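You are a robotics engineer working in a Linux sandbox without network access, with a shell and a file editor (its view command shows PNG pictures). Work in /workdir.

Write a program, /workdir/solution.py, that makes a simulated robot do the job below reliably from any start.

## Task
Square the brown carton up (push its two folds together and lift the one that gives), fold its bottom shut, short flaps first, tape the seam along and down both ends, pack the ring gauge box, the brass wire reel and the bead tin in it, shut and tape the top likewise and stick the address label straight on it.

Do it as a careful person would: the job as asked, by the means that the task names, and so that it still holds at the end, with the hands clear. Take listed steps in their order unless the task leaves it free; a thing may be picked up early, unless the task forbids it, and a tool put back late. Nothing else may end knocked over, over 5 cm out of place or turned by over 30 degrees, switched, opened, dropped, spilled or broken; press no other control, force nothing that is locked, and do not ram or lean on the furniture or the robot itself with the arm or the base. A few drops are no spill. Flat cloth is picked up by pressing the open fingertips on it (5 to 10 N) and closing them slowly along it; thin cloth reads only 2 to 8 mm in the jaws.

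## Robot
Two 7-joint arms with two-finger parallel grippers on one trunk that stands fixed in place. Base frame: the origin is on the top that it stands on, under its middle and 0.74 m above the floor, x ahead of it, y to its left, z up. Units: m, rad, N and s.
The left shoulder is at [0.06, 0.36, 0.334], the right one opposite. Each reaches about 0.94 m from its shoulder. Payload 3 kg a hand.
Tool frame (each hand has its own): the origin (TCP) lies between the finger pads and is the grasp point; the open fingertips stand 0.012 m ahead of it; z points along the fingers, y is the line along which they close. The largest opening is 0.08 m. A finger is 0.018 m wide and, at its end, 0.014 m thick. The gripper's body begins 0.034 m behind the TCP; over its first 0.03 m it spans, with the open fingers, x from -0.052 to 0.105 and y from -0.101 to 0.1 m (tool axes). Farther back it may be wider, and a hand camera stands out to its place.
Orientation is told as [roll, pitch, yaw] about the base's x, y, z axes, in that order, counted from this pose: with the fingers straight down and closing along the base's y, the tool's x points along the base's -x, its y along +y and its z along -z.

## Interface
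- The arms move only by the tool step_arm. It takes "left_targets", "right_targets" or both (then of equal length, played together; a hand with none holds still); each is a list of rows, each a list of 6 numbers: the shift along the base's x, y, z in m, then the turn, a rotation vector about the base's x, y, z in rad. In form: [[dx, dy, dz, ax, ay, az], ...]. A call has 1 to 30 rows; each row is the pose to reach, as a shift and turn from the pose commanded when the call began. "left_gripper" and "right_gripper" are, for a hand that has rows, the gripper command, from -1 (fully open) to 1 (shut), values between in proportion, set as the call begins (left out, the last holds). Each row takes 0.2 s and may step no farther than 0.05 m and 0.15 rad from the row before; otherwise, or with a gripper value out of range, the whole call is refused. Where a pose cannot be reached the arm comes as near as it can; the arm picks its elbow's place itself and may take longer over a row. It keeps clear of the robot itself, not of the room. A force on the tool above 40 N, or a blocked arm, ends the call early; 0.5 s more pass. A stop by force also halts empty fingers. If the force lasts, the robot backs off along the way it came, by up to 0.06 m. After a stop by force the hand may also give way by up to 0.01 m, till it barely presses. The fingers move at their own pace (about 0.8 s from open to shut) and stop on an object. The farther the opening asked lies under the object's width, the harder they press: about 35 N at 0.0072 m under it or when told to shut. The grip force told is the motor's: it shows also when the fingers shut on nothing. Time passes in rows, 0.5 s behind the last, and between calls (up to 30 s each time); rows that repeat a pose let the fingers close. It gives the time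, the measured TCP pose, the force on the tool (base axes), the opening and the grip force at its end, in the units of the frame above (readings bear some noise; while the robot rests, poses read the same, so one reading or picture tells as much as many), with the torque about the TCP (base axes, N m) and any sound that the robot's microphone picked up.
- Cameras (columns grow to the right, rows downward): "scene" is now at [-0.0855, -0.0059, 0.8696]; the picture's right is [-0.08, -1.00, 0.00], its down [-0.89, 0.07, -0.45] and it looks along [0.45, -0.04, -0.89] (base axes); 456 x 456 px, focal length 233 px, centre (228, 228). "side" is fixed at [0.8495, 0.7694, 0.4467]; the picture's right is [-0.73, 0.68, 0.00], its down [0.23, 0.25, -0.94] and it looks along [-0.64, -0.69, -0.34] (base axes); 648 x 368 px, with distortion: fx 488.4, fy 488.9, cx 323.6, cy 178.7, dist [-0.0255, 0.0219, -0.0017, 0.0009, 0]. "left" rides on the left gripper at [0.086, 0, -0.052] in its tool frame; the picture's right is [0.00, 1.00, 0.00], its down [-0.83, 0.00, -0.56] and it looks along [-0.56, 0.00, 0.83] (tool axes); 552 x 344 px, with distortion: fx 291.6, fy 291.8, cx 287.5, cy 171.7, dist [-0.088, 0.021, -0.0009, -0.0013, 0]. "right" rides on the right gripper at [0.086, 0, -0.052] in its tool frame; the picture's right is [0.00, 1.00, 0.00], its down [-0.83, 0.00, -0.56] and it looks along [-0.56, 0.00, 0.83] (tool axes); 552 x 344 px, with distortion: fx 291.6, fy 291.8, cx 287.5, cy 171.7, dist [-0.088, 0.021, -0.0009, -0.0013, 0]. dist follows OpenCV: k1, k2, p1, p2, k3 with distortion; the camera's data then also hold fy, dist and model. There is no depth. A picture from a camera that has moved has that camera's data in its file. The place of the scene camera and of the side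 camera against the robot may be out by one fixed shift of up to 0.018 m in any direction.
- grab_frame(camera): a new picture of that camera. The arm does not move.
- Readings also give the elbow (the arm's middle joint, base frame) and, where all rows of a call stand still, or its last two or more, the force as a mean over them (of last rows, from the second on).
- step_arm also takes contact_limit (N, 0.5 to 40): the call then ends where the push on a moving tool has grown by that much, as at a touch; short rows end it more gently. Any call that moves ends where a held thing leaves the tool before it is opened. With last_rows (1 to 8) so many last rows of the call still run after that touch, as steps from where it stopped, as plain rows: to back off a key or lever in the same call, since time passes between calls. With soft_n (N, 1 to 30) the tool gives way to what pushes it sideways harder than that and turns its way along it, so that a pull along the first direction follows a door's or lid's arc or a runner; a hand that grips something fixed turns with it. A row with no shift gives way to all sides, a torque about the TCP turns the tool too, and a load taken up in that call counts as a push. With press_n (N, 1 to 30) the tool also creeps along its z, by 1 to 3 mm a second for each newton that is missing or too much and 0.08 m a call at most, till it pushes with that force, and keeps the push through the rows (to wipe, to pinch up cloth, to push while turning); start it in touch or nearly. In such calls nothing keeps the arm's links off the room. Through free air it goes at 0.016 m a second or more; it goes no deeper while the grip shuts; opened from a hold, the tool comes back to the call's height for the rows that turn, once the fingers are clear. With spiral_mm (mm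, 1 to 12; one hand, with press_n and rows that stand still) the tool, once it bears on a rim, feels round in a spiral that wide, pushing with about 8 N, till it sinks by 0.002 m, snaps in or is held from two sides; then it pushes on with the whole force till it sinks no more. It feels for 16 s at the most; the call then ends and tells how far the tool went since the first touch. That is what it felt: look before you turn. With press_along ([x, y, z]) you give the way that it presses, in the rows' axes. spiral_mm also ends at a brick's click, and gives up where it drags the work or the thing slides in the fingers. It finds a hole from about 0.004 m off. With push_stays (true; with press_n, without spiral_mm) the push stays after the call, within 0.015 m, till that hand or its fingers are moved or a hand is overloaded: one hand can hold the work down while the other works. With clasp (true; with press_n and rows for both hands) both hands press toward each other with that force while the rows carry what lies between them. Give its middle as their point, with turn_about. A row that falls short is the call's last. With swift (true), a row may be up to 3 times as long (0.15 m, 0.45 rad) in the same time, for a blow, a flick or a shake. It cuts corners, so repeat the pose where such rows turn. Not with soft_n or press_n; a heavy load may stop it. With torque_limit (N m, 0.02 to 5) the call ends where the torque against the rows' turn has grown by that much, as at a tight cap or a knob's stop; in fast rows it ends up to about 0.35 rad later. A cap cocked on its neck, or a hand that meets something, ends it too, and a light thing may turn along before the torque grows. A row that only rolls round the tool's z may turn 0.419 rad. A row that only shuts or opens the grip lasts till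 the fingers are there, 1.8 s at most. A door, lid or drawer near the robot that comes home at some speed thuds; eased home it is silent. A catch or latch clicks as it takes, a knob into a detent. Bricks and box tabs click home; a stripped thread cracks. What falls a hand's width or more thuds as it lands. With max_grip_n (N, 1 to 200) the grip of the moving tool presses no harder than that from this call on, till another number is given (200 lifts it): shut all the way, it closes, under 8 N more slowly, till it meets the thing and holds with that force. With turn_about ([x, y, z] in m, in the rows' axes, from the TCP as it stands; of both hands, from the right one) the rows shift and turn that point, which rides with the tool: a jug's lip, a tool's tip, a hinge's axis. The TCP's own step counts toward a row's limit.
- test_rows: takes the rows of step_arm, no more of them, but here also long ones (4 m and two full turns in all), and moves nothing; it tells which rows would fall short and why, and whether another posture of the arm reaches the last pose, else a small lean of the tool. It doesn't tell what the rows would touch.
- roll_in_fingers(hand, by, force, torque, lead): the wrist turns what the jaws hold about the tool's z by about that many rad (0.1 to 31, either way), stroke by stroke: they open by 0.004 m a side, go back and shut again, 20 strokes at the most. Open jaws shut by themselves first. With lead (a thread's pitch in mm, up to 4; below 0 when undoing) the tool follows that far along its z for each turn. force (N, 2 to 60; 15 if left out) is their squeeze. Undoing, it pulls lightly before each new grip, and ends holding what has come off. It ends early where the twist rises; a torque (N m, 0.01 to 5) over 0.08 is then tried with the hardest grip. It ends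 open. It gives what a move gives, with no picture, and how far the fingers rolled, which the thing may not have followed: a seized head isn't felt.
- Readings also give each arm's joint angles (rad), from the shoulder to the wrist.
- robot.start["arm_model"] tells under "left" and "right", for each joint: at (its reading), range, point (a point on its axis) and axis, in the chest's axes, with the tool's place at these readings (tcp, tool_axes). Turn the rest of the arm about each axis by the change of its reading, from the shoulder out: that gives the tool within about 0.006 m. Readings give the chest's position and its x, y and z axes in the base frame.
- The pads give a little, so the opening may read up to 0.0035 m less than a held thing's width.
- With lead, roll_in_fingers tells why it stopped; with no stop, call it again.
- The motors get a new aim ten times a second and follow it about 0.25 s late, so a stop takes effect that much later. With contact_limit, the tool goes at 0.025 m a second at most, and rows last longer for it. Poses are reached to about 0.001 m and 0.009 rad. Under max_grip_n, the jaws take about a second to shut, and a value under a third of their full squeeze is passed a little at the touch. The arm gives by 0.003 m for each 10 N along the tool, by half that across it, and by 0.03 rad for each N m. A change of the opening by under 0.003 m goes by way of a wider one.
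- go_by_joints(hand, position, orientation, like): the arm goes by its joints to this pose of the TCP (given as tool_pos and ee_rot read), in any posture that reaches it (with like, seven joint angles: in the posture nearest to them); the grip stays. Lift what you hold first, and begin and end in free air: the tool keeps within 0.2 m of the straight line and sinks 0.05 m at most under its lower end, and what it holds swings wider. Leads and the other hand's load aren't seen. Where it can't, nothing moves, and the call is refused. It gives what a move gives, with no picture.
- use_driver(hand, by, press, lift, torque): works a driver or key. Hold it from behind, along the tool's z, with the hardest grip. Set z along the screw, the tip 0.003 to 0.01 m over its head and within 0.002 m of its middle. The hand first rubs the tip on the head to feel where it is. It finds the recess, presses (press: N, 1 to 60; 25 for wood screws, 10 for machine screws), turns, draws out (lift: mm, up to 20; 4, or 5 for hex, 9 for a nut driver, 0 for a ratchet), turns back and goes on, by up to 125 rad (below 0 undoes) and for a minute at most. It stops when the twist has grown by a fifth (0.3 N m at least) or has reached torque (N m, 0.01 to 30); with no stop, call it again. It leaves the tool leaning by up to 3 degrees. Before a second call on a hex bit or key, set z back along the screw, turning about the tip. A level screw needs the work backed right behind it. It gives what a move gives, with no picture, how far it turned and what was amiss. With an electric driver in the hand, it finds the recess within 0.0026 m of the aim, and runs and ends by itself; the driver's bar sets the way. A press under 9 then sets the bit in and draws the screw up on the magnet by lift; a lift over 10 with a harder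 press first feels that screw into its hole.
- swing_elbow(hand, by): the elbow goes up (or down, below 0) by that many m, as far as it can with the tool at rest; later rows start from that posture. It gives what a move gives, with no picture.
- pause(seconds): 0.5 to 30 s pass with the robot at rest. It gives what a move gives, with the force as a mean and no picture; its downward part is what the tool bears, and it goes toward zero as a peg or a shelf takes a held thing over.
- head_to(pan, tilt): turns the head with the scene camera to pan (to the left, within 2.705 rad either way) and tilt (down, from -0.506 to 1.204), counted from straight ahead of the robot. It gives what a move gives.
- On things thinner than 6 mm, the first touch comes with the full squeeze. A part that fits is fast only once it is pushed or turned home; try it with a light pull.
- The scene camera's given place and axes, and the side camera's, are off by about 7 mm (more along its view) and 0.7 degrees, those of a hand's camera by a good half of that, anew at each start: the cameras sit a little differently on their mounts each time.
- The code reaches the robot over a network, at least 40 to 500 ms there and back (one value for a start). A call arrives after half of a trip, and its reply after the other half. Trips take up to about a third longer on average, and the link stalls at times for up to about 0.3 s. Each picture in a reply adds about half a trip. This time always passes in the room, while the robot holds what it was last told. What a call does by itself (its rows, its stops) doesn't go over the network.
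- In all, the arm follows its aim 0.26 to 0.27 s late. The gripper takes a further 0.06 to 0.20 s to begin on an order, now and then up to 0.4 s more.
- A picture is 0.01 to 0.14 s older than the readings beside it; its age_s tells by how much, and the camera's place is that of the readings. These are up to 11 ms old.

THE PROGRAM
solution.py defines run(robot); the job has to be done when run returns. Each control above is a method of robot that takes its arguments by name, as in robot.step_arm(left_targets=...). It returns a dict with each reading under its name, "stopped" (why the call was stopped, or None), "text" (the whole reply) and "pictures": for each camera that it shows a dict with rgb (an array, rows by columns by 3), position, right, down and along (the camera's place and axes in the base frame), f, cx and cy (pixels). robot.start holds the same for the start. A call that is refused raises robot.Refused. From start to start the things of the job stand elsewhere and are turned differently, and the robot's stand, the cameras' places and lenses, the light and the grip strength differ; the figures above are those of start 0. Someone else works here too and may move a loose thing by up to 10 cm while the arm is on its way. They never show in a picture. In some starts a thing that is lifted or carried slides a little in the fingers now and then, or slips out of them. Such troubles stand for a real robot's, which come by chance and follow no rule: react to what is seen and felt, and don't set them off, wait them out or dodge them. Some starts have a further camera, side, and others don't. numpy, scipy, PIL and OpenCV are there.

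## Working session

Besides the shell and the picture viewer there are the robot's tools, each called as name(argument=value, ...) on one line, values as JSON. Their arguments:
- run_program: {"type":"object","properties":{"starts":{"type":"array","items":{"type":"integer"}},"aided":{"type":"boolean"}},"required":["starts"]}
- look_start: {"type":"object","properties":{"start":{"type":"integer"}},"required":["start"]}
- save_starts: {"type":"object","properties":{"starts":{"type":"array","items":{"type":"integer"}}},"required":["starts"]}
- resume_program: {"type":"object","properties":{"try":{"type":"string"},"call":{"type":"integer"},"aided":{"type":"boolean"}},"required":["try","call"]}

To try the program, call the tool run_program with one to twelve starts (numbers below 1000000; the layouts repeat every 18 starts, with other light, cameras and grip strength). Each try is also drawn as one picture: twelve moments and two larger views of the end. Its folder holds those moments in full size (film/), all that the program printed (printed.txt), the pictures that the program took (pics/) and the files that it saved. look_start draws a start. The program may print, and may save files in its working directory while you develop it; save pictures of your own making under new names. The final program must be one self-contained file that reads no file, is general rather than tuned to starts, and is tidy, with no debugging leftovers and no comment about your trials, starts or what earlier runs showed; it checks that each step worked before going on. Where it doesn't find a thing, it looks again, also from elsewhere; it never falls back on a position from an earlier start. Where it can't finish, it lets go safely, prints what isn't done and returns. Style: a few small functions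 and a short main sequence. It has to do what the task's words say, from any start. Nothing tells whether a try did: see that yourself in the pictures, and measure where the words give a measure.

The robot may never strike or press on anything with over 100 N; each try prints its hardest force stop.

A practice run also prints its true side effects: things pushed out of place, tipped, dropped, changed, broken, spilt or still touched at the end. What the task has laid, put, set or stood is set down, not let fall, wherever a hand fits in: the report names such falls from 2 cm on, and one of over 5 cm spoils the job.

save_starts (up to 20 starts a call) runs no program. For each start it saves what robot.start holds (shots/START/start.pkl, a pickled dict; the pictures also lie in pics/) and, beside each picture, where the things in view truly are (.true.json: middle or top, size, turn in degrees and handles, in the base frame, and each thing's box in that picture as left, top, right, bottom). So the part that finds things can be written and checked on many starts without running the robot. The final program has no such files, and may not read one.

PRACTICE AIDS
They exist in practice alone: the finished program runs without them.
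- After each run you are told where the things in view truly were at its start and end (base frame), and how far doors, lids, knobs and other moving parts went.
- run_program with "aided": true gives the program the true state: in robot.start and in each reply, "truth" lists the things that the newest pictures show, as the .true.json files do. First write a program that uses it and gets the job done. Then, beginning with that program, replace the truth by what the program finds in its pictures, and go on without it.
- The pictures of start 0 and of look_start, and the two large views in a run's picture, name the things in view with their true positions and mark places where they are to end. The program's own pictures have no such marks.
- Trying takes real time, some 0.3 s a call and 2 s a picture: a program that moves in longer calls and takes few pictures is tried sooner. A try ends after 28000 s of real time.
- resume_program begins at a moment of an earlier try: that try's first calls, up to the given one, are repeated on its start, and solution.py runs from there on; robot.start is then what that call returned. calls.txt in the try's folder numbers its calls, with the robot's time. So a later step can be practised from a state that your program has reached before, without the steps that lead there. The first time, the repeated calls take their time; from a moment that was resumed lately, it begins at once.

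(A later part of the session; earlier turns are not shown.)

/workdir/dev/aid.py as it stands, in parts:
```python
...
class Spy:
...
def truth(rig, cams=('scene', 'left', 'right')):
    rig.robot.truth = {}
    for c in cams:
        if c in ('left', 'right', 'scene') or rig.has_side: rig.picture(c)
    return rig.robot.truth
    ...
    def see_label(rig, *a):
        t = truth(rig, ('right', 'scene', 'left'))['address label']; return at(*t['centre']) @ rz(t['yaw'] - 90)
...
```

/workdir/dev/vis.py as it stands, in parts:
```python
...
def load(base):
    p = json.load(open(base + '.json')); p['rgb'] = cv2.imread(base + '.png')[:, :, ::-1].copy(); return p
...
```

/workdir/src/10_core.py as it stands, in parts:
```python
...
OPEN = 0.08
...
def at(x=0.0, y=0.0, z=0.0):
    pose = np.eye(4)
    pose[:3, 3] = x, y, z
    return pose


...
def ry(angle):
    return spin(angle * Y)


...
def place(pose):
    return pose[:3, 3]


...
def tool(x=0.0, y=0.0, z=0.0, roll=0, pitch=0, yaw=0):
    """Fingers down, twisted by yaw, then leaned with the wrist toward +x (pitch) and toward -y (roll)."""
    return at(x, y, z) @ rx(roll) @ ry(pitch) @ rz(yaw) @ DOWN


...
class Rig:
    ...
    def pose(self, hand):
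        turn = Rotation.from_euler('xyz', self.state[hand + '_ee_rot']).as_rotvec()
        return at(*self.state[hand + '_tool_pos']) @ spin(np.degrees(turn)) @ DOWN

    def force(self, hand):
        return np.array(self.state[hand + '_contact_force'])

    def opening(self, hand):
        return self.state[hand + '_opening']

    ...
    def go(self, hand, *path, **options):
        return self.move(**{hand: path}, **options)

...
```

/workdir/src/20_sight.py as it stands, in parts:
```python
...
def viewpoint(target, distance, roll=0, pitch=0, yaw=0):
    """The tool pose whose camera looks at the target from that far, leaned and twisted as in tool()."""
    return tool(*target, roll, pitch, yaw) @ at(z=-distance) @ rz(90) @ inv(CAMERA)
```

```bash
cd /workdir; cat src/40_shut.py src/50_turn.py src/60_pack.py src/70_label.py src/90_main.py
```

```text
# ---------------------------------------------------------------- shutting and taping
# The frame of the standing carton lies on the table under its middle, with x forward and y along the seam.
# The rim is the height of the creases of the upper long flaps.

RIM_UPSIDE_DOWN, RIM_UPRIGHT = FLAP + WALL + 0.001, CARD + WALL
ROLLER = 0.012
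ON_GUN = tool(0.202, -0.0255, 0, pitch=25)
GUN_UPRIGHT = ry(-90) @ rx(180)


def look_at_carton(rig, rim, flaps):
    middle = place(rig.box) + Z * (rim - 0.02)
    rig.move([viewpoint(middle, 0.36, roll=-30, pitch=25)], [viewpoint(middle, 0.36, roll=35, pitch=15)], grip=OPEN)
    rig.box = see_standing(rig, rim, flaps)
    return rig.box


def on_flap(outward, hinge, angle, lever, turn, opening=0.0):
    """The fingertips against the outside of a flap that is folded in by that angle."""
    along, normal = Z * cos(angle) - outward * sin(angle), outward * cos(angle) + Z * sin(angle)
    return touching(hinge + lever * along + CARD * normal, normal, turn, opening)


def fold_short_flaps(rig, box, rim):
    """Bends both short flaps in at once, past level, since they spring back."""
    def path(side):
        hinge, turn = np.array([-0.017, side * LONG / 2, rim - CARD]), tool(roll=-38 * side, pitch=23)
        arc = [on_flap(side * Y, hinge, angle, 0.035, turn) for angle in (*range(0, 126, 5), *[125] * 8, *range(115, 54, -15))]
        way = [at(0.08, 0.04 * side, 0.06) @ arc[0], at(0.06, 0.03 * side) @ arc[0], at(y=0.02 * side) @ arc[0], *arc, at(0.02, 0.02 * side, 0.06) @ arc[-1], at(0.08, 0.03 * side, 0.09) @ arc[-1]]
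        return [box @ pose for pose in way]
    rig.move(path(1), path(-1), grip=0)


def fold_long_flaps(rig, box, rim, splay):
    """Folds the long flaps down on the short ones; the right hand stays on the seam and holds both."""
    def front(angle):
        pitch = np.interp(angle, [-70, 0], [70, 32])
        rolled = 0.009 * np.clip(6 * cos(angle + pitch), -1, 1)
        return box @ on_flap(X, np.array([WIDE / 2, 0.045, rim]), angle, 0.055 + rolled, tool(pitch=pitch, yaw=180), 0.05)

    def back(angle):
        return box @ on_flap(-X, np.array([-WIDE / 2, -0.07, rim]), angle, 0.06, tool(roll=30, yaw=90), 0.016)

    hold = box @ tool(-0.033, 0, rim + 0.008, pitch=-6)
    start = front(-splay - 14)
    rig.move([at(0.1, 0.12, 0.1) @ rig.pose('left'), at(0.06, 0, 0.08) @ start],
             [raised(rig.pose('right'), 0.03), raised(hold, 0.1)], grip={'left': 0.05, 'right': OPEN})
    rig.posture('left', at(0.06, 0, 0.08) @ start, [-0.7, 0.5, 1.2, 1.9, -0.2, 1.8, -2.6])
    rig.move([at(0.06) @ start, start], [raised(hold, 0.04), hold], step=0.012)
    rig.go('left', *[front(angle) for angle in np.arange(45, -splay - 14, -4)[::-1]])
    rig.go('right', raised(hold, 0.04), box @ tool(-0.035, -0.07, rim + 0.1, pitch=-6), step=0.025)
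    rig.go('right', raised(back(-22), 0.05), grip=0.016)
    rig.posture('right', raised(back(-22), 0.05), [0.8, -0.6, 0.6, 2.8, 1.0, 0.5, -1.0])
    rig.go('left', *[front(angle) for angle in range(48, 89, 4)])
    rig.go('left', *[None] * 8, press_n=22, press_along=[0, 0, -1], push_stays=True)
    seam = box @ touching((0, -0.07, rim + CARD + 0.002), Z, tool(roll=30, yaw=90))
    rig.go('right', *[back(angle) for angle in range(-22, 87, 4)], seam, step=0.01)
    rig.go('right', *[None] * 8, press_n=20, press_along=[0, 0, -1], push_stays=True)
    rig.go('left', at(0.03, 0.03, 0.08) @ rig.pose('left'))


def fetch_gun(rig):
    rig.go('left', tool(0.5, 0.4, 0.36, pitch=20, yaw=-90), grip=OPEN)
    rig.park('left')
    rig.go('left', viewpoint((0.22, 0.55, 0), 0.38, pitch=10, roll=-10))
    rig.gun = see_gun(rig)
    grip = rig.gun @ ON_GUN
    rig.go('left', at(0.08, 0, 0.12) @ grip, backed(grip, 0.04))
    rig.go('left', grip, step=0.015)
    require(0.012 < rig.grip('left', 0) < 0.03, 'the tape gun is not in the fingers')
    rig.go('left', raised(grip, 0.05), at(0.08, 0, 0.2) @ grip, tool(0.52, 0.5, 0.36, pitch=25, yaw=-30),
           tool(0.5, 0.45, 0.36, pitch=25, yaw=-170))


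def return_gun(rig):
    grip = rig.gun @ ON_GUN
    rig.go('left', tool(0.5, 0.45, 0.36, pitch=25, yaw=-170), tool(0.52, 0.5, 0.36, pitch=25, yaw=-30),
           at(0.08, 0, 0.2) @ grip, raised(grip, 0.05), raised(grip, 0.01))
    rig.go('left', raised(grip, -0.005), step=0.002, contact_limit=4)
    rig.grip('left', OPEN)
    rig.go('left', backed(grip, 0.05), at(0.08, 0, 0.2) @ grip)


def tape_seam(rig, box, rim):
    """Rolls the gun up the left end, along the seam and down the right end, and cuts the tape there."""
    top = rim + CARD

    def gun(y, z, lean):
        return box @ at(0, y, z) @ rx(lean) @ GUN_UPRIGHT @ ON_GUN

    def roller():
        return place(inv(box) @ rig.aim('left') @ inv(ON_GUN))[1:]

    def roll(points, toward, force=8, **options):
        along = box[:3, :3] @ toward / np.linalg.norm(toward)
        rig.go('left', *[gun(*point) for point in points], step=0.005, swing=2.5, press_n=force, press_along=along.tolist(), **options)

    def line(start, end):
        return np.linspace(start, end, 12)

    rig.go('left', gun(0.2, top + 0.02, 0))
    rig.posture('left', gun(0.2, top + 0.02, 0), [-1.4, 0.7, 1.8, 2.0, -0.2, 2.4, -2.6])
    rig.go('left', gun(0.16, top - 0.06, -20), gun(0.135, top - 0.06, -20))
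    require(not rig.go('left', gun(0.108, top - 0.06, -20), step=0.002, contact_limit=3), 'the roller does not meet the carton')
    y, z = roller()
    far = y - ROLLER - LONG - 2 * CARD - 0.002
    roll([(y, z, -20)] * 5 + [(y, top - 0.004, -20)], -Y)
    y, z = roller()
    roll([(y + ROLLER * (cos(a) - 1), top + ROLLER * sin(a) - 0.002, -20) for a in range(0, 91, 10)], -Y - Z)
    y, z = roller()
    roll([(0.05, z, -15)] * 4, -Z, 10, push_stays=True)
    hold_back_flap(rig, box, top)
    y, z = roller()
    roll(line((y, z, -15), (-0.03, z, 20)), -Z)
    y, z = roller()
    roll(line((y, z, 20), (far, z, 55)), -Z)
    rig.go('left', *[gun(far - 0.014 * sin(a), top + 0.009 * cos(a), 55) for a in range(0, 121, 20)], step=0.004)
    y, z = roller()
    roll([(y, z, 55)] * 5 + [(y, top - 0.068, 55)], Y)
    y, z = roller()
    roll(line((y, z, 55), (y, z, 25)), Y)
    rig.go('left', gun(-0.16, z, 25), step=0.01)
    rig.go('left', gun(-0.17, top + 0.05, 25), at(0.12) @ gun(-0.1, top + 0.06, 10), at(0.1) @ gun(0.2, top + 0.04, 0))


def hold_back_flap(rig, box, top):
    """Takes the right hand off the seam, out of the gun's way, and holds the carton down by its back flap."""
    hold = box @ touching((-0.06, 0, top + 0.004), Z, tool(pitch=-32))
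    rig.go('right', at(0, -0.02, 0.04) @ rig.pose('right'), box @ tool(-0.05, -0.09, top + 0.06),
           box @ tool(-0.075, -0.07, top + 0.05, pitch=-32), raised(hold, 0.02), hold, grip=OPEN)
    rig.go('right', *[None] * 10, press_n=20, press_along=[0, 0, -1], push_stays=True)


def shut_and_tape(rig, rim, splay):
    box = look_at_carton(rig, rim, (splay, 0))
    fold_short_flaps(rig, box, rim)
    fold_long_flaps(rig, box, rim, splay)
    fetch_gun(rig)
    tape_seam(rig, box, rim)
    peek(rig, 'taped')
    rig.go('right', raised(rig.pose('right'), 0.06), box @ tool(-0.02, -0.2, rim + 0.12))
    return_gun(rig)
    rig.park('left', 'right')


def shut_bottom(rig):
    shut_and_tape(rig, RIM_UPSIDE_DOWN, 0)


def shut_top(rig):
    shut_and_tape(rig, RIM_UPRIGHT, 68)


# ---------------------------------------------------------------- turning over

def lay_down(rig, box):
    """Clasps the upside-down carton by its ends and lays it on its back wall; gives its frame as it lies."""
    def hands(frame, half_span):
        return [frame @ at(0.058, side * half_span, 0.126) @ ry(110) @ tool(roll=-20 * side, yaw=-90 * side) for side in (1, -1)]

    def move(frames, half_span, **options):
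        return rig.move(*zip(*[hands(frame, half_span) for frame in frames]), **options)

    lying = rig.spot @ at(rig.lying_x, 0, WIDE / 2 + CARD) @ ry(-90) @ at(z=-0.126)
    ahead = box @ at(0.1, 0, 0.04)
    move([box @ at(0.12, 0, 0.14)], 0.17, grip=0.04)
    rig.posture('left', hands(ahead, 0.15)[0], [-0.5, 1.3, 0.7, 1.6, 0.2, 2.3, -0.7])
    rig.posture('right', hands(ahead, 0.15)[1], [0.5, 1.3, 0.0, 1.2, 1.1, 2.5, -0.8])
    move([box @ at(0.06), box], 0.135, step=0.02)
    move([box], 0.126)
    rig.move([None] * 8, [None], clasp=True, press_n=10)
    half_span = np.linalg.norm(place(rig.aim('left')) - place(rig.aim('right'))) / 2
    turning = [rig.spot @ at(rig.lying_x + 0.03, 0, 0.15) @ ry(-angle) @ at(z=-0.126) for angle in (10, 30, 50, 70, 90)]
    move([raised(box, 0.02), *turning, raised(lying, 0.009)], half_span, clasp=True, press_n=10, step=0.02, swing=5)
    move([raised(lying, 0.001)], half_span, step=0.002)
    move([lying], 0.14)
    move([at(0.08, 0, 0.11) @ lying], 0.16)
    return lying


def raise_up(rig, lying):
    """Takes the lying carton by its upper long flap and stands it on its bottom; the right hand keeps its hold."""
    grip = lying @ at(WIDE / 2 + CARD / 2, -0.05, 0.006) @ ry(90) @ rz(-10) @ tool(pitch=90, yaw=90)
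    rig.go('right', raised(backed(grip, 0.05), 0.08), grip=0.03)
    rig.posture('right', raised(backed(grip, 0.05), 0.04), [0.5, 1.0, 0.1, 1.2, 0.9, 2.1, -0.85])
    rig.go('right', backed(grip, 0.04), grip, step=0.015)
    require(rig.grip('right', 0) > 0.0003, 'the upper flap is not in the fingers')
    upright = rig.spot @ at(z=RIM_UPSIDE_DOWN + CARD) @ ry(180)
    stand_up(rig, lying, upright, lambda turned: np.interp(turned, [0, 25, 60, 90], [0.18, 0.255, 0.255, 0.2]))


def splay_front_flap(rig, box):
    """Bends the front flap far out, so that a hand fits into the carton."""
    def inside(angle):
        pitch = np.interp(angle, [-120, -60, 0], [35, 10, 5])
        along, normal = Z * cos(angle) - X * sin(angle), -X * cos(angle) - Z * sin(angle)
        return box @ touching(np.array([WIDE / 2, 0.045, RIM_UPRIGHT]) + 0.058 * along, normal, tool(pitch=pitch, yaw=180), 0.04)

    rig.go('right', *[None] * 8, press_n=15, press_along=[0, 0, -1], push_stays=True)
    rig.go('left', at(0.08, 0.08, 0.12) @ inside(10), raised(inside(10), 0.05), grip=0.04)
    rig.go('left', *[inside(angle) for angle in range(10, -129, -6)], step=0.012)
    peek(rig, 'splayed')
    rig.call('pause', seconds=8)
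    rig.go('left', *[inside(angle) for angle in range(-120, -49, 10)], at(0.04, 0.04, 0.1) @ inside(-50))


def turn_over(rig):
    box = look_at_carton(rig, RIM_UPSIDE_DOWN, (90, 90))
    rig.park('left', 'right')
    rig.lying_x = min(0.27, rig.edge - 0.05) - rig.spot[0, 3]
    lying = lay_down(rig, box)
    peek(rig, 'lying')
    rig.park('left')
    raise_up(rig, lying)
    peek(rig, 'up')
    rig.box = rig.spot
    splay_front_flap(rig, rig.box)
    rig.grip('right', 0.03)
    rig.go('right', backed(rig.pose('right'), 0.06))
    rig.park('left', 'right')


# ---------------------------------------------------------------- packing
# The hand just fits into the carton's middle, so each thing is set down there and then slid aside.

def clearance(pose, opening, obstacles):
    """How near the hand comes to boxes, each given by its frame and its size."""
    fingers = [(x, side * (opening / 2 + y), z) for x in (-0.009, 0.009) for side in (1, -1)
               for y, z in ((0, 0.012), (0.014, 0.012), (0.025, -0.01))]
    body = [(x, y, z) for x in (-0.025, 0.025) for y in np.linspace(-0.1, 0.1, 5) for z in (-0.034, -0.1)]
    points = np.c_[fingers + body + [(-0.053, 0, -0.046), (0.096, 0, -0.045), (0.11, 0, -0.066)], np.ones(35)]
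    return min(np.linalg.norm(np.maximum(np.abs(points @ (inv(frame) @ pose).T)[:, :3] - np.divide(size, 2), 0), axis=1).min()
               for frame, size in obstacles)


def elbow_room(hand, pose):
    """The distance of the arm's wrist from its shoulder; the arm cannot fold to less than 0.22."""
    away = place(backed(pose, 0.207)) - SHOULDER[hand]
    level = away * [1, 1, 0] - pose[:3, 2] * (away[:2] @ pose[:2, 2])
    return np.linalg.norm(away - 0.088 * level / np.linalg.norm(level))


def grip_on(rig, name):
    """The best way to take a thing: clear of its neighbours, within reach, and leaned as it will be set down."""
    item, (length, width, _) = rig.things[name], ITEMS[name]
    obstacles = [(frame, ITEMS[other]) for other, frame in rig.things.items() if other != name]
    obstacles += [(rig.box, (WIDE + 0.01, LONG + 0.01, 0.37)), (rig.label, (0.13, 0.11, 0.01))]
    turns = range(-90, 150, 15) if length == width else [(heading(item) + 90) % 180 - 90 + half for half in (0, 180)]
    grips = [(at(*place(item)[:2], 0.028) @ rz(turn) @ tool((width - length) * 0.3, pitch=pitch), turn, pitch)
             for turn in turns for pitch in (10, 23, 30, 38)]

    def merit(choice):
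        pose, turn, pitch = choice
        room = min(clearance(way, width + 0.016, obstacles) for way in (pose, backed(pose, 0.05)))
        return min(room, 0.012) + 0.3 * min(elbow_room('right', pose), 0.27) - abs(pitch - 23) / 5e3 - abs(turn - 60) / 5e4
    return max(grips, key=merit)[0]


def pick(rig, name):
    width = ITEMS[name][1]
    for _ in range(5):
        rig.go('right', viewpoint((0.26, -0.17, 0), 0.4, pitch=10), grip=OPEN)
        see_items(rig)
        grip = grip_on(rig, name)
        rig.go('right', raised(backed(grip, 0.08), 0.12), backed(grip, 0.08))
        before = rig.things[name]
        see_items(rig)
        if apart(before, rig.things[name])[0] > 0.015:
            continue
        grip = grip_on(rig, name)
        rig.go('right', backed(grip, 0.04), grip=width + 0.016)
        if rig.go('right', grip, step=0.004, contact_limit=5) and abs(rig.grip('right', 0) - width) < 0.006:
            rig.go('right', backed(grip, 0.04), raised(backed(grip, 0.04), 0.17))
            return
        rig.grip('right', width + 0.02)
        rig.go('right', backed(rig.pose('right'), 0.08))
    raise Trouble(f'the {name} is not in the fingers')


def inside(box, roll, height=0.0):
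    """The right hand down in the carton; rolling it swings the fingers toward one end."""
    return box @ at(0.04, 0.05 * sin(roll), 0.042 + 0.0003 * abs(roll) + height) @ rx(roll) @ rz(180) @ tool(pitch=23)


def stow(rig, name, side):
    """Sets the held thing down in the carton and slides it toward the left (1) or right (-1) end."""
    box = rig.box
    rig.go('right', inside(box, 0, 0.19), inside(box, 0, 0.12))
    require(rig.go('right', inside(box, 0, 0.025), step=0.005, contact_limit=6), 'the hand does not go into the carton')
    rig.go('right', inside(box, 16 * side, 0.012), swing=3)
    rig.go('right', inside(box, 16 * side), step=0.002, contact_limit=3)
    rig.grip('right', ITEMS[name][1] + 0.014)
    peek(rig, name, ('right',))
    rig.go('right', inside(box, 16 * side, 0.02), inside(box, 0, 0.02), step=0.01, swing=3)
    if side:
        rig.grip('right', 0)
        rig.go('right', inside(box, -24 * side, 0.015), swing=3)
        rig.go('right', inside(box, -24 * side), inside(box, -12 * side), inside(box, 0), step=0.002, swing=2, contact_limit=6)
        for opening in (0.02, 0.04, 0.06, OPEN):
            rig.go('right', None, grip=opening)
        peek(rig, 'spread', ('right',))
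    rig.go('right', inside(box, 0, 0.12), inside(box, 0, 0.19), step=0.02)
    del rig.things[name]


def pack(rig):
    rig.things = {}
    look_at_carton(rig, RIM_UPRIGHT, (75, 0))
    rig.label = see_label(rig)
    rig.park('left')
    for name, side in zip(ITEMS, (1, -1, 0)):
        pick(rig, name)
        stow(rig, name, side)
    rig.park('right')


# ---------------------------------------------------------------- the label
# Its frame lies in its middle, with x toward the end that stands out of the feeder.

ON_LABEL = tool(0.049, 0, 0.001, pitch=52, yaw=90)


def take_label(rig):
    rig.go('right', viewpoint((0.1, -0.14, 0.075), 0.3, pitch=35), grip=OPEN)
    label = see_label(rig)
    grip = label @ ON_LABEL
    rig.go('right', label @ at(0.1, 0, 0.1) @ ON_LABEL, label @ at(0.045, 0, 0.006) @ ON_LABEL, grip=0.03)
    lookat(rig, grip, 'a')
    rig.go('right', label @ at(0.02, 0, 0.006) @ ON_LABEL, grip, step=0.005)
    lookat(rig, grip, 'b')
    rig.grip('right', 0)
    lookat(rig, grip, 'c')
    rig.go('right', label @ at(0.03, 0, 0.01) @ ON_LABEL, step=0.005)
    lookat(rig, grip, 'd')
    rig.go('right', label @ at(0.1, 0, 0.04) @ ON_LABEL, step=0.005)
    lookat(rig, grip, 'e')
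    rig.go('right', label @ at(0.15, 0, 0.12) @ ON_LABEL, step=0.01)
    lookat(rig, rig.pose('right'), 'f')
    rig.go('right', label @ at(0.2, 0, 0.12) @ at(0.049) @ ry(25) @ at(-0.049) @ ON_LABEL, step=0.01)
    lookat(rig, rig.pose('right'), 'g')


def lookat(rig, pose, tag):
    rig.go('left', viewpoint(place(pose) - 0.02 * X, 0.28, roll=-60, pitch=25))
    T = truth(rig, ('left', 'right', 'side'))
    print(tag, rig.robot.n, T.get('address label'), rig.opening('right'), rig.force('right'))


STEPS = [survey, square_up, shut_bottom, turn_over, pack, shut_top, take_label]
```

```bash
cd /workdir; cat dev/aid.py dev/mk.py dev/vis.py dev/pk.py
```

```text
"""dev hook: logging, phases, truth"""
import numpy as np, pickle, json, traceback, cv2, os, time
np.set_printoptions(precision=4, suppress=True, linewidth=200)
class Spy:
    def __init__(s, robot, n0): s.r = robot; s.n = n0; s.start = robot.start; s.Refused = robot.Refused; s.truth = {}; s.tag = ''; s.last = robot.start; s.until = 0
    def __getattr__(s, name):
        def f(**k):
            try:
                if s.n < s.until:
                    n, nm, r = s.tape.pop(0); assert nm == name and n == s.n, f'replay mismatch at {s.n}: {nm} vs {name}'
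                    if isinstance(r, str): raise s.Refused(r)
                else: r = getattr(s.r, name)(**k)
            except Exception as e:
                pickle.dump((s.n, name, str(e)), open('tape.pkl', 'ab')); open('log.txt', 'a').write(f'REFUSED {name} {e}\n'); raise
            pickle.dump((s.n, name, r), open('tape.pkl', 'ab'))
            s.n += 1
            if name == 'grab_frame':
                c = k['camera']; s.truth.update({t['name']: t for t in r.get('truth', [])})
                pickle.dump({'pic': r['pictures'][c], 'truth': r.get('truth'), 'state': {a: b for a, b in s.last.items() if a not in ('pictures', 'truth', 'arm_model')}}, open(f'p{s.n:03d}_{s.tag}_{c}.pkl', 'wb'))
                open('log.txt', 'a').write(f'[{s.n}] pic {c}\n')
            elif 'left_tool_pos' in r:
                s.last = r
                hs = [h for h in ('left', 'right') if h + '_targets' in k or k.get('hand') == h] or ['left', 'right']
                ex = ' '.join(l.replace('hand out of reach, approached as far as the arm can','OOR')[:200] for l in r['text'].split('\n') if not l.startswith(('hardest press', 'left_', 'right_', 'time', 'chest', 'head pan', 'left joints allow', 'right joints allow', 'stops so far', 'stopped', 'truth')))
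                why = (r['stopped'] or '').split(';')[0].replace('the force on the tool ', '').replace(' (the readings are from after the stop)', '')[:90]
                for h in hs:
                    g = lambda key, n: np.round(r[h + key], n).tolist()
                    open('log.txt', 'a').write(f"[{s.n}] {name[:2]}{len(k.get(h+'_targets',[]))} {h[0].upper()} p={g('_tool_pos',4)} F={g('_contact_force',1)} T={g('_torque',1)} o={r[h+'_opening']} q={g('_joint angles',1)} {why} {ex}\n".replace(', ', ' '))
            return r
        return f
def truth(rig, cams=('scene', 'left', 'right')):
    rig.robot.truth = {}
    for c in cams:
        if c in ('left', 'right', 'scene') or rig.has_side: rig.picture(c)
    return rig.robot.truth
def brief(T):
    s = ' '.join(f"{n[13:].replace(' flap','').replace('bottom','b').replace('top','t').replace(' wall','W').replace(' ','')}={t['now']:.0f}" for n, t in sorted(T.items()) if 'now' in t)
    c = T.get('brown carton'); i = T.get('brown carton inside')
    s += ''.join(f" {n.split()[-1]}{T[n]['centre']}/{T[n]['yaw']:.0f}/{T[n]['tilt']}".replace(', ', ',') for n in ('ring gauge box', 'bead tin', 'brass wire reel', 'address label') if n in T and T[n]['centre'][1] > -0.03)
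    return f"{s} {c and (c['centre'], c['yaw'], c['tilt'])} {i and (i['top'], i['yaw'])}"
def peek(rig, tag='', cams=('scene', 'side')):
    T = truth(rig, cams); m = f'   [{rig.robot.n}] {tag} {brief(T)}'; print(m); open('log.txt', 'a').write(m + '\n'); return T
def load_tape(path):
    f = open(path, 'rb'); out = []
    while True:
        try: out.append(pickle.load(f))
        except EOFError: return out
def wrap(G, first=None, last=None, mem=None, fake=(), until=0):
    at, rz = G['at'], G['rz']
    def see_edge(rig):
        truth(rig, ('left', 'right')); k = int(os.getcwd().split('start')[-1]) % 18
        return {9: .42, 6: .39, 11: .37, 16: .375, 12: .34, 13: .31}.get(k, .41)
    def see_flat(rig):
        c = peek(rig, 'flat', ('left',))['brown carton']
        return at(*c['centre'][:2]) @ rz(c['yaw'] - 90) @ at(y=-0.105)
    def see_standing(rig, *a, **k):
        T = peek(rig, 'standing', ('left', 'right', 'scene', 'side'))
        th = [T[f'brown carton {w} wall']['now'] for w in ('left', 'right') if f'brown carton {w} wall' in T]; th = th[0] if th else 90
        i = T.get('brown carton inside'); c = T.get('brown carton')
        if i: P = at(*i['top'][:2]) @ rz((i['yaw'] % 180) - 90)
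        else:
            P = at(*c['centre'][:2]) @ rz((c['yaw'] % 180) - 90); P = P @ at(-0.077 * np.sign(P[0, 3] - rig.spot[0, 3]))
        return P @ at(y=0.075 * np.cos(np.radians(th)))
    def see_gun(rig, *a):
        t = truth(rig, ('left',)).get('red tape gun', {'centre': [0.214, 0.54, 0.029], 'yaw': -170}); return at(*t['centre']) @ rz(t['yaw'] + 180) @ at(-0.142, 0.0435)
    def see_items(rig, *a):
        T = truth(rig, ('right',))
        rig.things.update({n: at(*T[n]['centre']) @ rz(T[n]['yaw']) for n in G['ITEMS'] if n in T and np.hypot(*(np.array(T[n]['centre'][:2]) - rig.box[:2, 3])) > 0.11})
    def see_label(rig, *a):
        t = truth(rig, ('right', 'scene', 'left'))['address label']; return at(*t['centre']) @ rz(t['yaw'] - 90)
    for k, v in list(locals().items()):
        if k.startswith('see_') and (k not in G or k in fake): G[k] = v
    G['peek'] = peek; G['truth'] = truth
    def run(robot):
        m = pickle.load(open(mem, 'rb')) if mem else {'n': 0, 'vars': {}}
        spy = Spy(robot, m['n']); rig = G['Rig'](spy); rig.has_side = 'side' in robot.start.get('pictures', {}); rig.__dict__.update(m['vars'])
        if until:
            spy.until = until; spy.tape = [t for t in load_tape(os.path.dirname(mem) + '/tape.pkl') if t[0] >= m['n']]; rig.state = spy.last = m['state']
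        rig.has_side = m['vars'].get('has_side', rig.has_side)
        steps = G['STEPS']; names = [f.__name__ for f in steps]
        try:
            for f in steps[names.index(first) if first else 0: names.index(last) + 1 if last else None]:
                pickle.dump({'n': spy.n, 'state': rig.state, 'vars': {k: v for k, v in rig.__dict__.items() if k not in ('robot', 'state')}}, open(f'mem_{f.__name__}.pkl', 'wb'))
                spy.tag = f.__name__; print(f'== {f.__name__} at call {spy.n}'); open('log.txt', 'a').write(f'== {f.__name__}\n'); f(rig)
            pickle.dump({'n': spy.n, 'state': rig.state, 'vars': {k: v for k, v in rig.__dict__.items() if k not in ('robot', 'state')}}, open('mem_end.pkl', 'wb')); print('== end at call', spy.n)
        except Exception as e:
            print(f'FAILED at call {spy.n}:', repr(e)[:300], ' <- '.join(f'{f.name}:{f.lineno}' for f in traceback.extract_tb(e.__traceback__)[::-1][:5]))
        peek(rig, 'final')
    return run
"""mk.py [first last memrun memphase] -> solution.py with dev hook ; mk.py final -> plain"""
import sys,glob,pickle
a=sys.argv[1:]; src=''.join(open(f).read() for f in sorted(glob.glob('/workdir/src/*.py')))
if a[:1]!=['final']:
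    until=max([int(x[1:]) for x in a if x[0]=='@'],default=0); a=[x for x in a if x[0]!='@']
    fake=tuple(x for x in a if x.startswith('see_')); a=[None if x=='-' else x for x in a if x not in fake]+[None]*4; mem=None
    if a[2]:
        d=glob.glob(f'/workdir/runs/{a[2]}_*')[0]; mem=f'{d}/mem_{a[3] or a[0]}.pkl'; print('resume',d.split('/')[-1],until or pickle.load(open(mem,'rb'))['n'])
    src+=f"\nimport sys; sys.path.insert(0,'/workdir/dev'); import aid\nrun=aid.wrap(globals(),{a[0]!r},{a[1]!r},{mem!r},{fake!r},{until})\n"
open('/workdir/solution.py','w').write(src); compile(src,'s','exec')
import numpy as np, cv2, json
def load(base):
    p = json.load(open(base + '.json')); p['rgb'] = cv2.imread(base + '.png')[:, :, ::-1].copy(); return p
def project(pic, P):
    P = np.asarray(P, float); d = P - np.asarray(pic['position'])
    z = d @ np.asarray(pic['along']); z = np.where(z > 1e-3, z, np.nan)
    x, y = d @ np.asarray(pic['right']) / z, d @ np.asarray(pic['down']) / z
    k1, k2, p1, p2, k3 = pic['dist'] if 'dist' in pic else (0,) * 5
    r2 = x * x + y * y; k = 1 + r2 * (k1 + r2 * (k2 + r2 * k3))
    x, y = x * k + 2 * p1 * x * y + p2 * (r2 + 2 * x * x), y * k + p1 * (r2 + 2 * y * y) + 2 * p2 * x * y
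    return np.stack([pic['f'] * x + pic['cx'], pic.get('fy', pic['f']) * y + pic['cy']], -1)
def ortho(pic, x0, x1, y0, y1, z=0.0, res=0.002):
    """rows: x from x1 down to x0; columns: y from y1 down to y0"""
    xs, ys = np.meshgrid(np.arange(x1, x0, -res), np.arange(y1, y0, -res), indexing='ij')
    uv = np.nan_to_num(project(pic, np.stack([xs, ys, np.full_like(xs, z)], -1)), nan=-9).astype(np.float32)
    return cv2.remap(pic['rgb'], uv[..., 0] - .5, uv[..., 1] - .5, cv2.INTER_CUBIC)
def ray(pic, uv):
    K = np.array([[pic['f'], 0, pic['cx']], [0, pic.get('fy', pic['f']), pic['cy']], [0, 0, 1]])
    n = cv2.undistortPoints(np.asarray(uv, float).reshape(-1, 1, 2), K, np.asarray(pic.get('dist', [0] * 5), float)).reshape(-1, 2)
    return n[:, :1] * np.asarray(pic['right']) + n[:, 1:] * np.asarray(pic['down']) + np.asarray(pic['along'])
def onplane(pic, uv, z):
    r = ray(pic, uv); o = np.asarray(pic['position']); return o + r * ((z - o[2]) / r[:, 2])[:, None]
# pk.py cols scale files(.pkl/.png)... -> /tmp/m.png
import sys,cv2,numpy as np,os,pickle
def img(f): return pickle.load(open(f,'rb'))['pic']['rgb'][:,:,::-1].copy() if f.endswith('.pkl') else cv2.imread(f)
def mont(ims,names,cols,sc):
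    ims=[cv2.resize(i,None,fx=sc,fy=sc,interpolation=cv2.INTER_CUBIC if sc>1 else cv2.INTER_AREA) for i in ims]
    H=max(i.shape[0] for i in ims);W=max(i.shape[1] for i in ims); o=np.zeros((H*((len(ims)+cols-1)//cols),W*cols,3),np.uint8)
    for k,i in enumerate(ims):
        cv2.putText(i,names[k],(3,14),0,0.45,(0,255,0),1); o[k//cols*H:k//cols*H+i.shape[0],k%cols*W:k%cols*W+i.shape[1]]=i
    cv2.imwrite('/tmp/m.png',o)
if __name__=='__main__':
    fs=[f for f in sys.argv[3:] if os.path.exists(f)]; mont([img(f) for f in fs],[os.path.basename(f)[:-4] for f in fs],int(sys.argv[1]),float(sys.argv[2]))
```

```bash
cd /workdir; cat runs/035_start7/log.txt | cut -c1-260; ls runs/035_start7; python dev/pk.py 3 1.0 runs/035_start7/p*_left.pkl
```

```text
== take_label
[1] st13 R p=[0.2543 -0.1399 0.2219] F=[0.9 0.5 -0.5] T=[0.0 0.0 -0.0] o=0.0799 q=[0.3 0.1 0.2 2.4 0.5 1.8 0.3]  
[2] pic right
[3] pic scene
[4] pic left
[5] st18 R p=[0.1733 -0.1308 0.082] F=[0.1 -0.7 0.3] T=[-0.0 -0.1 0.0] o=0.0296 q=[0.4 0.2 0.4 2.7 0.6 1.1 -1.3]  
[6] st15 L p=[0.2259 0.0029 0.1529] F=[0.2 0.7 -0.3] T=[-0.0 -0.0 0.0] o=0.0802 q=[0.3 0.3 0.3 2.4 1.0 1.4 -0.7]  
[7] pic left
[8] pic right
[9] pic side
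[10] st10 R p=[0.1291 -0.1286 0.0758] F=[-0.3 0.3 0.1] T=[0.0 -0.0 0.0] o=0.0296 q=[0.4 0.2 0.5 2.8 0.7 1.0 -1.4]  
[11] st1 L p=[0.2272 0.0021 0.1529] F=[0.6 0.1 -0.1] T=[0.0 -0.0 0.0] o=0.0802 q=[0.3 0.3 0.3 2.4 1.0 1.4 -0.7]  
[12] pic left
[13] pic right
[14] pic side
[15] st5 R p=[0.1297 -0.1283 0.0816] F=[-3.4 -1.6 23.8] T=[0.0 0.8 -0.1] o=0.009 q=[0.4 0.2 0.4 2.8 0.7 1.0 -1.3]  
[16] st1 L p=[0.2263 0.0035 0.152] F=[0.1 -0.8 -0.4] T=[-0.0 -0.0 -0.0] o=0.0802 q=[0.3 0.3 0.3 2.4 1.0 1.4 -0.7]  
[17] pic left
[18] pic right
[19] pic side
[20] st7 R p=[0.1601 -0.131 0.0852] F=[0.0 0.0 -0.6] T=[0.0 0.0 -0.0] o=0.0 q=[0.4 0.1 0.4 2.8 0.6 1.0 -1.3]  
[21] st1 L p=[0.2262 0.0035 0.1519] F=[-0.1 -0.4 -0.3] T=[-0.0 -0.0 -0.0] o=0.0802 q=[0.3 0.3 0.3 2.4 1.0 1.4 -0.7] stopped in row 1 (right hand): the held thing left the tool 
[22] pic scene
[23] pic side
   [23] final backb=0 backt=0 backW=178 frontb=0 frontt=0 leftb=0 leftt=0 leftW=2 ([0.254, 0.135, 0.002], 90.0, 0) None
calls.txt
film
film.png
log.txt
mem_take_label.pkl
p002_take_label_right.pkl
p003_take_label_scene.pkl
p004_take_label_left.pkl
p007_take_label_left.pkl
p008_take_label_right.pkl
p009_take_label_side.pkl
p012_take_label_left.pkl
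p013_take_label_right.pkl
p014_take_label_side.pkl
p017_take_label_left.pkl
p018_take_label_right.pkl
p019_take_label_side.pkl
p022_take_label_scene.pkl
p023_take_label_side.pkl
pics
printed.txt
solution.py
tape.pkl
```

View /tmp/m.png

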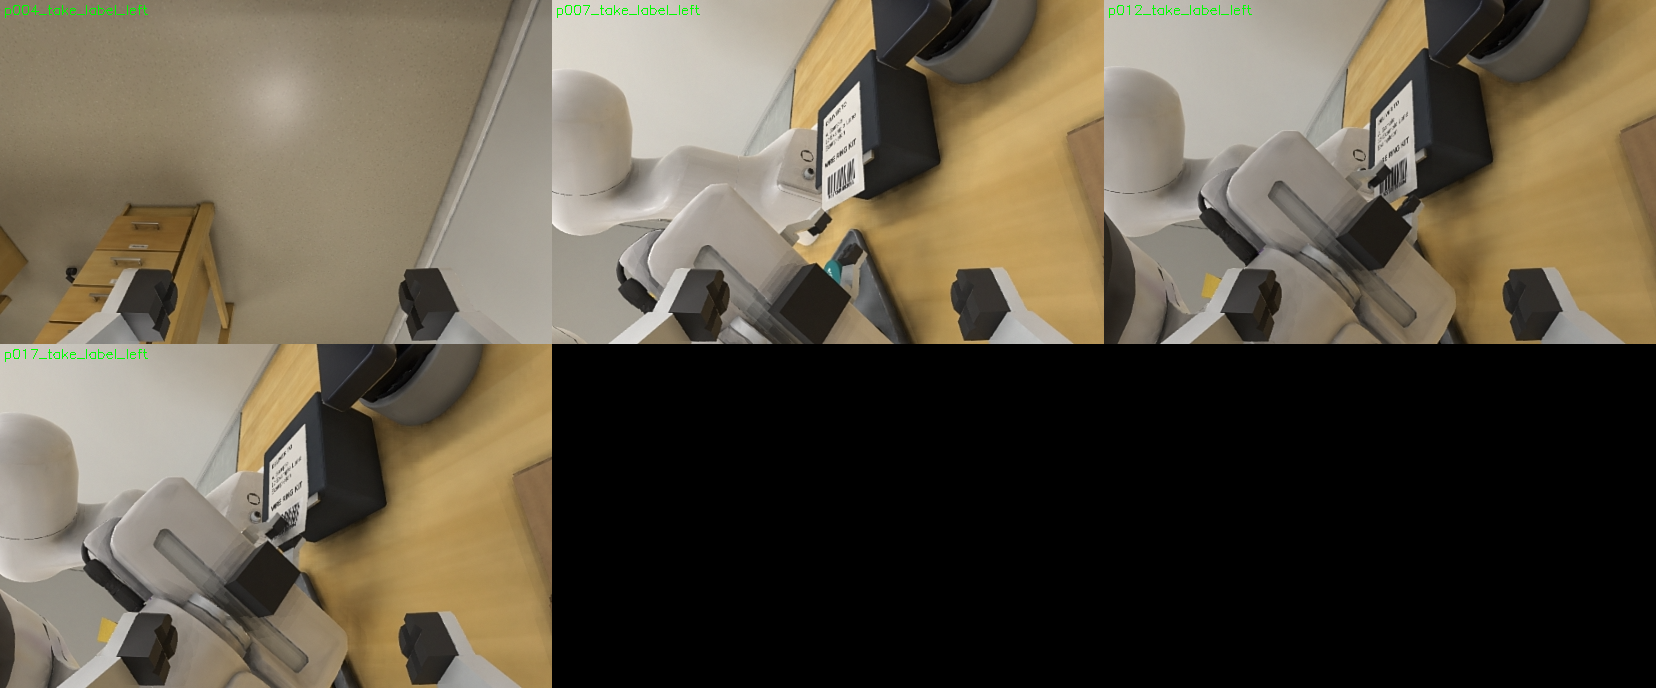

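```bash
cd /workdir; python dev/pk.py 3 1.0 runs/035_start7/p{002,008,013,018}*_right.pkl runs/035_start7/p023*side.pkl runs/035_start7/p019*side.pkl; python - <<'E'
import pickle
for n in ('p002_take_label_right','p018_take_label_right','p022_take_label_scene','p023_take_label_side'):
    d=pickle.load(open(f'runs/035_start7/{n}.pkl','rb'))
    for t in d['truth']:
        if 'label' in t['name']: print(n,t)
E
```

```text
p002_take_label_right {'name': 'address label', 'centre': [0.08, -0.13, 0.075], 'size': [0.076, 0.114, 0.0], 'yaw': 90.0, 'tilt': 0, 'foot_top_z': [0.075, 0.076]}
p002_take_label_right {'name': 'label feeder', 'centre': [0.054, -0.13, 0.038], 'size': [0.12, 0.118, 0.075], 'yaw': 90.0, 'tilt': 0, 'foot_top_z': [0.0, 0.075]}
p018_take_label_right {'name': 'address label', 'centre': [0.08, -0.13, 0.078], 'size': [0.076, 0.114, 0.0], 'yaw': 90.0, 'tilt': 0, 'foot_top_z': [0.075, 0.081]}
p018_take_label_right {'name': 'label feeder', 'centre': [0.054, -0.13, 0.038], 'size': [0.12, 0.118, 0.075], 'yaw': 90.0, 'tilt': 0, 'foot_top_z': [0.0, 0.075]}
p022_take_label_scene {'name': 'address label', 'centre': [0.117, -0.132, 0.091], 'size': [0.076, 0.114, 0.0], 'yaw': 90.0, 'tilt': 57, 'foot_top_z': [0.059, 0.123]}
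p022_take_label_scene {'name': 'label feeder', 'centre': [0.054, -0.13, 0.038], 'size': [0.12, 0.118, 0.075], 'yaw': 90.0, 'tilt': 0, 'foot_top_z': [0.0, 0.075]}
p023_take_label_side {'name': 'address label', 'centre': [0.117, -0.132, 0.091], 'size': [0.076, 0.114, 0.0], 'yaw': 90.0, 'tilt': 57, 'foot_top_z': [0.059, 0.123]}
p023_take_label_side {'name': 'label feeder', 'centre': [0.054, -0.13, 0.038], 'size': [0.12, 0.118, 0.075], 'yaw': 90.0, 'tilt': 0, 'foot_top_z': [0.0, 0.075]}
```

View /tmp/m.png

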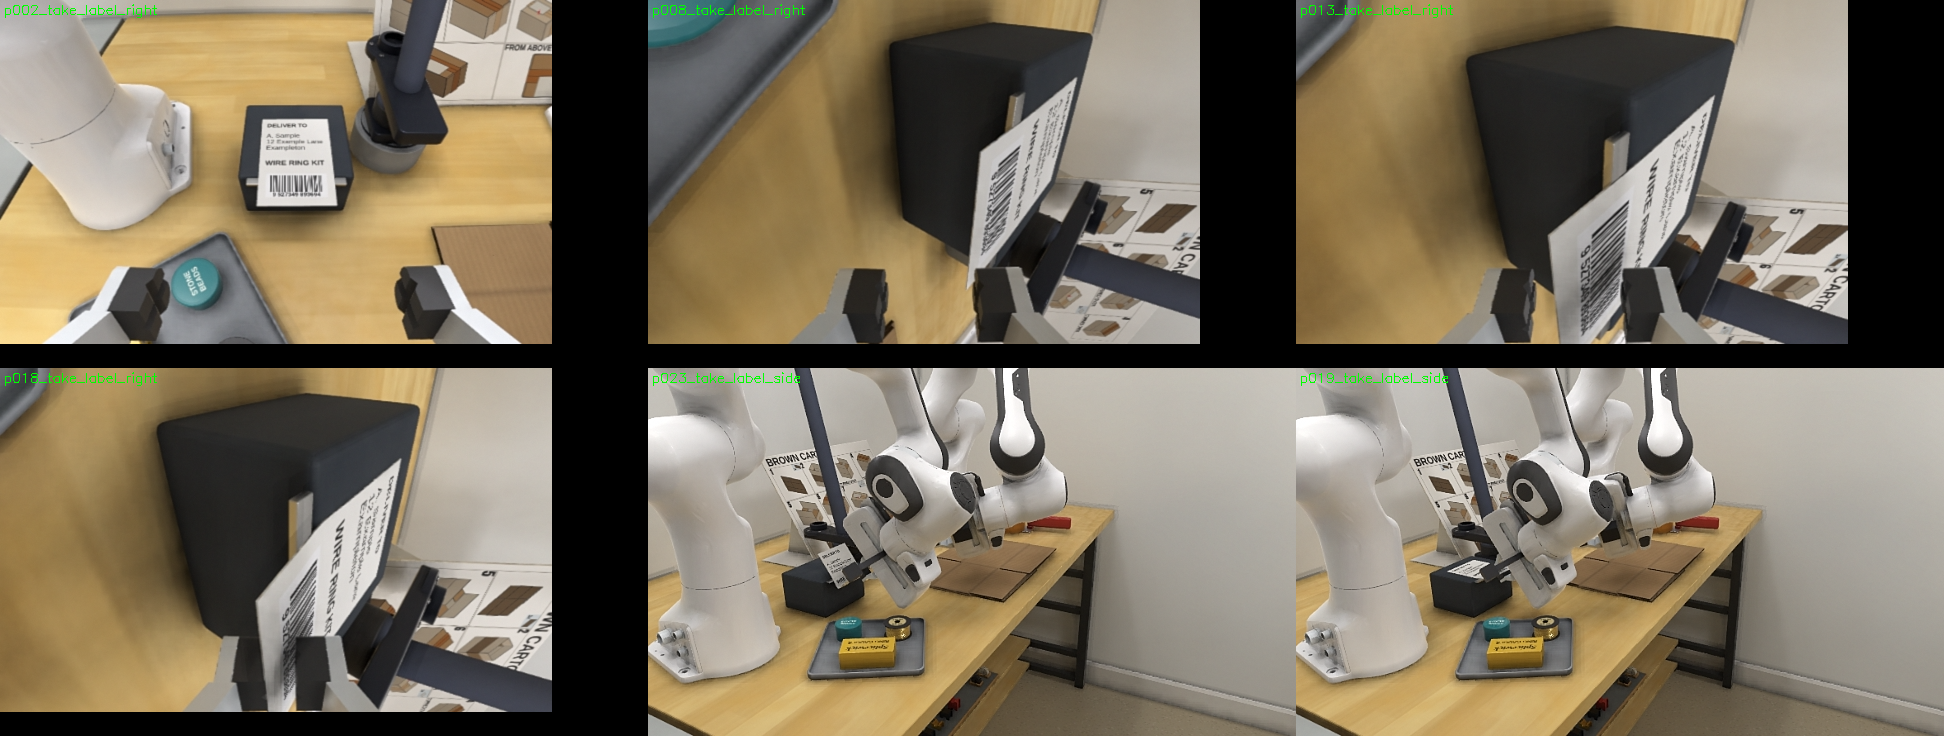

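```bash
cd /workdir; cat > src/70_label.py <<'E'
# ---------------------------------------------------------------- the label
# Its frame lies in its middle, with x toward the end that stands out of the feeder.

ON_LABEL = tool(0.052, 0, 0.008, pitch=52, yaw=90)


def take_label(rig):
    rig.go('right', viewpoint((0.1, -0.14, 0.075), 0.3, pitch=35), grip=OPEN)
    label = see_label(rig)
    grip = label @ ON_LABEL
    rig.go('right', label @ at(0.1, 0, 0.1) @ ON_LABEL, label @ at(0.045, 0, 0) @ ON_LABEL, grip=0.03)
    rig.go('right', grip, step=0.005)
    rig.grip('right', 0)
    lookat(rig, grip, 'c')
    rig.go('right', label @ at(0.01, 0, 0.02) @ ON_LABEL, step=0.003)
    lookat(rig, grip, 'd')
    rig.go('right', label @ at(0.03, 0, 0.05) @ ON_LABEL, step=0.005)
    lookat(rig, rig.pose('right'), 'e')
    rig.go('right', label @ at(0.15, 0, 0.12) @ ON_LABEL, step=0.01)
    lookat(rig, rig.pose('right'), 'f')
    rig.go('right', label @ at(0.15, 0, 0.12) @ at(0.052) @ ry(25) @ at(-0.052) @ ON_LABEL, step=0.01)
    lookat(rig, rig.pose('right'), 'g')


def lookat(rig, pose, tag):
    rig.go('left', viewpoint(place(pose) - 0.04 * X, 0.26, roll=-70, pitch=0))
    T = truth(rig, ('left', 'right', 'side'))
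    print(tag, rig.robot.n, T.get('address label'), rig.opening('right'), rig.force('right'), place(rig.pose('right')))


E
sed -i 's/roll=-70, pitch=0/roll=-62, pitch=15/' src/70_label.py; python dev/mk.py take_label take_label
```

```text
(no output)
```

run_program(starts=[7], aided=true)

```text
start 7: the program ran to its end; ended at 42 s after 33 calls; force stops 0; side effects: kit label is still touched; picture: runs/036_start7/film.png
truly, at the start (base frame, m): brown carton middle [0.254, 0.135, 0.002], turned 90.0 degrees; ring gauge box middle [0.279, -0.278, 0.019], turned -148.0 degrees; brown carton inside top [0.299, 0.135, 0.079], turned 90.0 degrees; brass wire reel middle [0.27, -0.184, 0.017], turned -148.0 degrees; bead tin middle [0.197, -0.229, 0.018], turned -148.0 degrees; address label middle [0.08, -0.13, 0.075], turned 90.0 degrees; brown carton front bottom flap middle [0.343, 0.135, 0.002], turned to 0.0 degrees (shut 90.0, open 0.0); brown carton left bottom flap middle [0.339, 0.105, 0.008], turned to 0.0 degrees (shut 90.0, open 0.0); brown carton back bottom flap middle [0.343, 0.285, 0.011], turned to 0.0 degrees (shut 90.0, open 0.0); brown carton left wall middle [0.254, 0.105, 0.008], turned to 2.0 degrees (shut 90.0, open 0.0)
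truly, at the end (base frame, m): brown carton middle [0.254, 0.135, 0.002], turned 90.0 degrees; ring gauge box middle [0.279, -0.278, 0.019], turned -148.0 degrees; brown carton inside top [0.299, 0.135, 0.079], turned 90.0 degrees; brass wire reel middle [0.27, -0.184, 0.017], turned -148.0 degrees; bead tin middle [0.197, -0.229, 0.018], turned -148.0 degrees; address label middle [0.231, -0.128, 0.178], turned 90.0 degrees; picking tray middle [0.255, -0.24, 0.006], turned -148.0 degrees; brown carton left bottom flap middle [0.339, 0.105, 0.008], turned to 0.0 degrees (shut 90.0, open 0.0); label feeder middle [0.055, -0.13, 0.038], turned 90.0 degrees; brown carton left wall middle [0.254, 0.105, 0.008], turned to 2.0 degrees (shut 90.0, open 0.0); brown carton front bottom flap middle [0.343, 0.135, 0.002], turned to 0.0 degrees (shut 90.0, open 0.0); brown carton left top flap middle [0.169, 0.105, 0.008], turned to 0.0 degrees (shut 90.0, open 0.0); brown carton front top flap middle [0.165, 0.135, 0.002], turned to 0.0 degrees (shut 90.0, open 0.0); brown carton back bottom flap middle [0.343, 0.285, 0.011], turned to 0.0 degrees (shut 90.0, open 0.0); brown carton back wall middle [0.254, 0.285, 0.011], turned to 178.0 degrees (shut 90.0, open 0.0); brown carton back top flap middle [0.165, 0.285, 0.011], turned to 0.0 degrees (shut 90.0, open 0.0)
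truly, parts that move: brown carton front bottom flap turns from 90 (shut) to 0 (open) degrees: 0 at the start, 0 to 0 on the way, 0 at the end; brown carton left bottom flap turns from 90 (shut) to 0 (open) degrees: 0 at the start, 0 to 0 on the way, 0 at the end; brown carton back bottom flap turns from 90 (shut) to 0 (open) degrees: 0 at the start, 0 to 0 on the way, 0 at the end; brown carton left wall turns from 90 (shut) to 0 (open) degrees: 2 at the start, 2 to 2 on the way, 2 at the end; brown carton left top flap turns from 90 (shut) to 0 (open) degrees: 0 at the start, 0 to 0 on the way, 0 at the end; brown carton front top flap turns from 90 (shut) to 0 (open) degrees: 0 at the start, 0 to 0 on the way, 0 at the end; brown carton back top flap turns from 90 (shut) to 0 (open) degrees: 0 at the start, 0 to 0 on the way, 0 at the end; brown carton back wall turns from 90 (shut) to 0 (open) degrees: 178 at the start, 178 to 178 on the way, 178 at the end
== take_label at call 0
c 11 {'name': 'address label', 'centre': [0.079, -0.13, 0.08], 'size': [0.076, 0.114, 0.0], 'yaw': 90.0, 'tilt': 0, 'foot_top_z': [0.075, 0.085]} 0.0043 [ 6.8 -3.5 16. ] [ 0.1355 -0.1302  0.0877]
d 16 {'name': 'address label', 'centre': [0.087, -0.129, 0.088], 'size': [0.076, 0.114, 0.0], 'yaw': 90.0, 'tilt': 2, 'foot_top_z': [0.075, 0.101]} 0.0 [-0.7 -0.3 -0.2] [ 0.1412 -0.1298  0.1025]
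e 21 {'name': 'address label', 'centre': [0.11, -0.129, 0.103], 'size': [0.076, 0.114, 0.0], 'yaw': 90.0, 'tilt': 30, 'foot_top_z': [0.075, 0.131]} 0.0 [ 0.3 -0.7 -0.5] [ 0.1619 -0.13    0.1326]
f 26 {'name': 'address label', 'centre': [0.242, -0.131, 0.159], 'size': [0.076, 0.114, 0.0], 'yaw': 91.0, 'tilt': 50, 'foot_top_z': [0.117, 0.201]} 0.0 [-0.3  0.1 -0.7] [ 0.2826 -0.1314  0.2023]
g 31 {'name': 'address label', 'centre': [0.231, -0.128, 0.178], 'size': [0.076, 0.114, 0.0], 'yaw': 90.0, 'tilt': 29, 'foot_top_z': [0.154, 0.202]} 0.0 [-0.4 -0.8  0.1] [ 0.2853 -0.1291  0.2028]
== end at call 31
   [33] final backb=0 backt=0 backW=178 frontb=0 frontt=0 leftb=0 leftt=0 leftW=2 ([0.254, 0.135, 0.002], 90.0, 0) ([0.299, 0.135, 0.079], 90.0)
```

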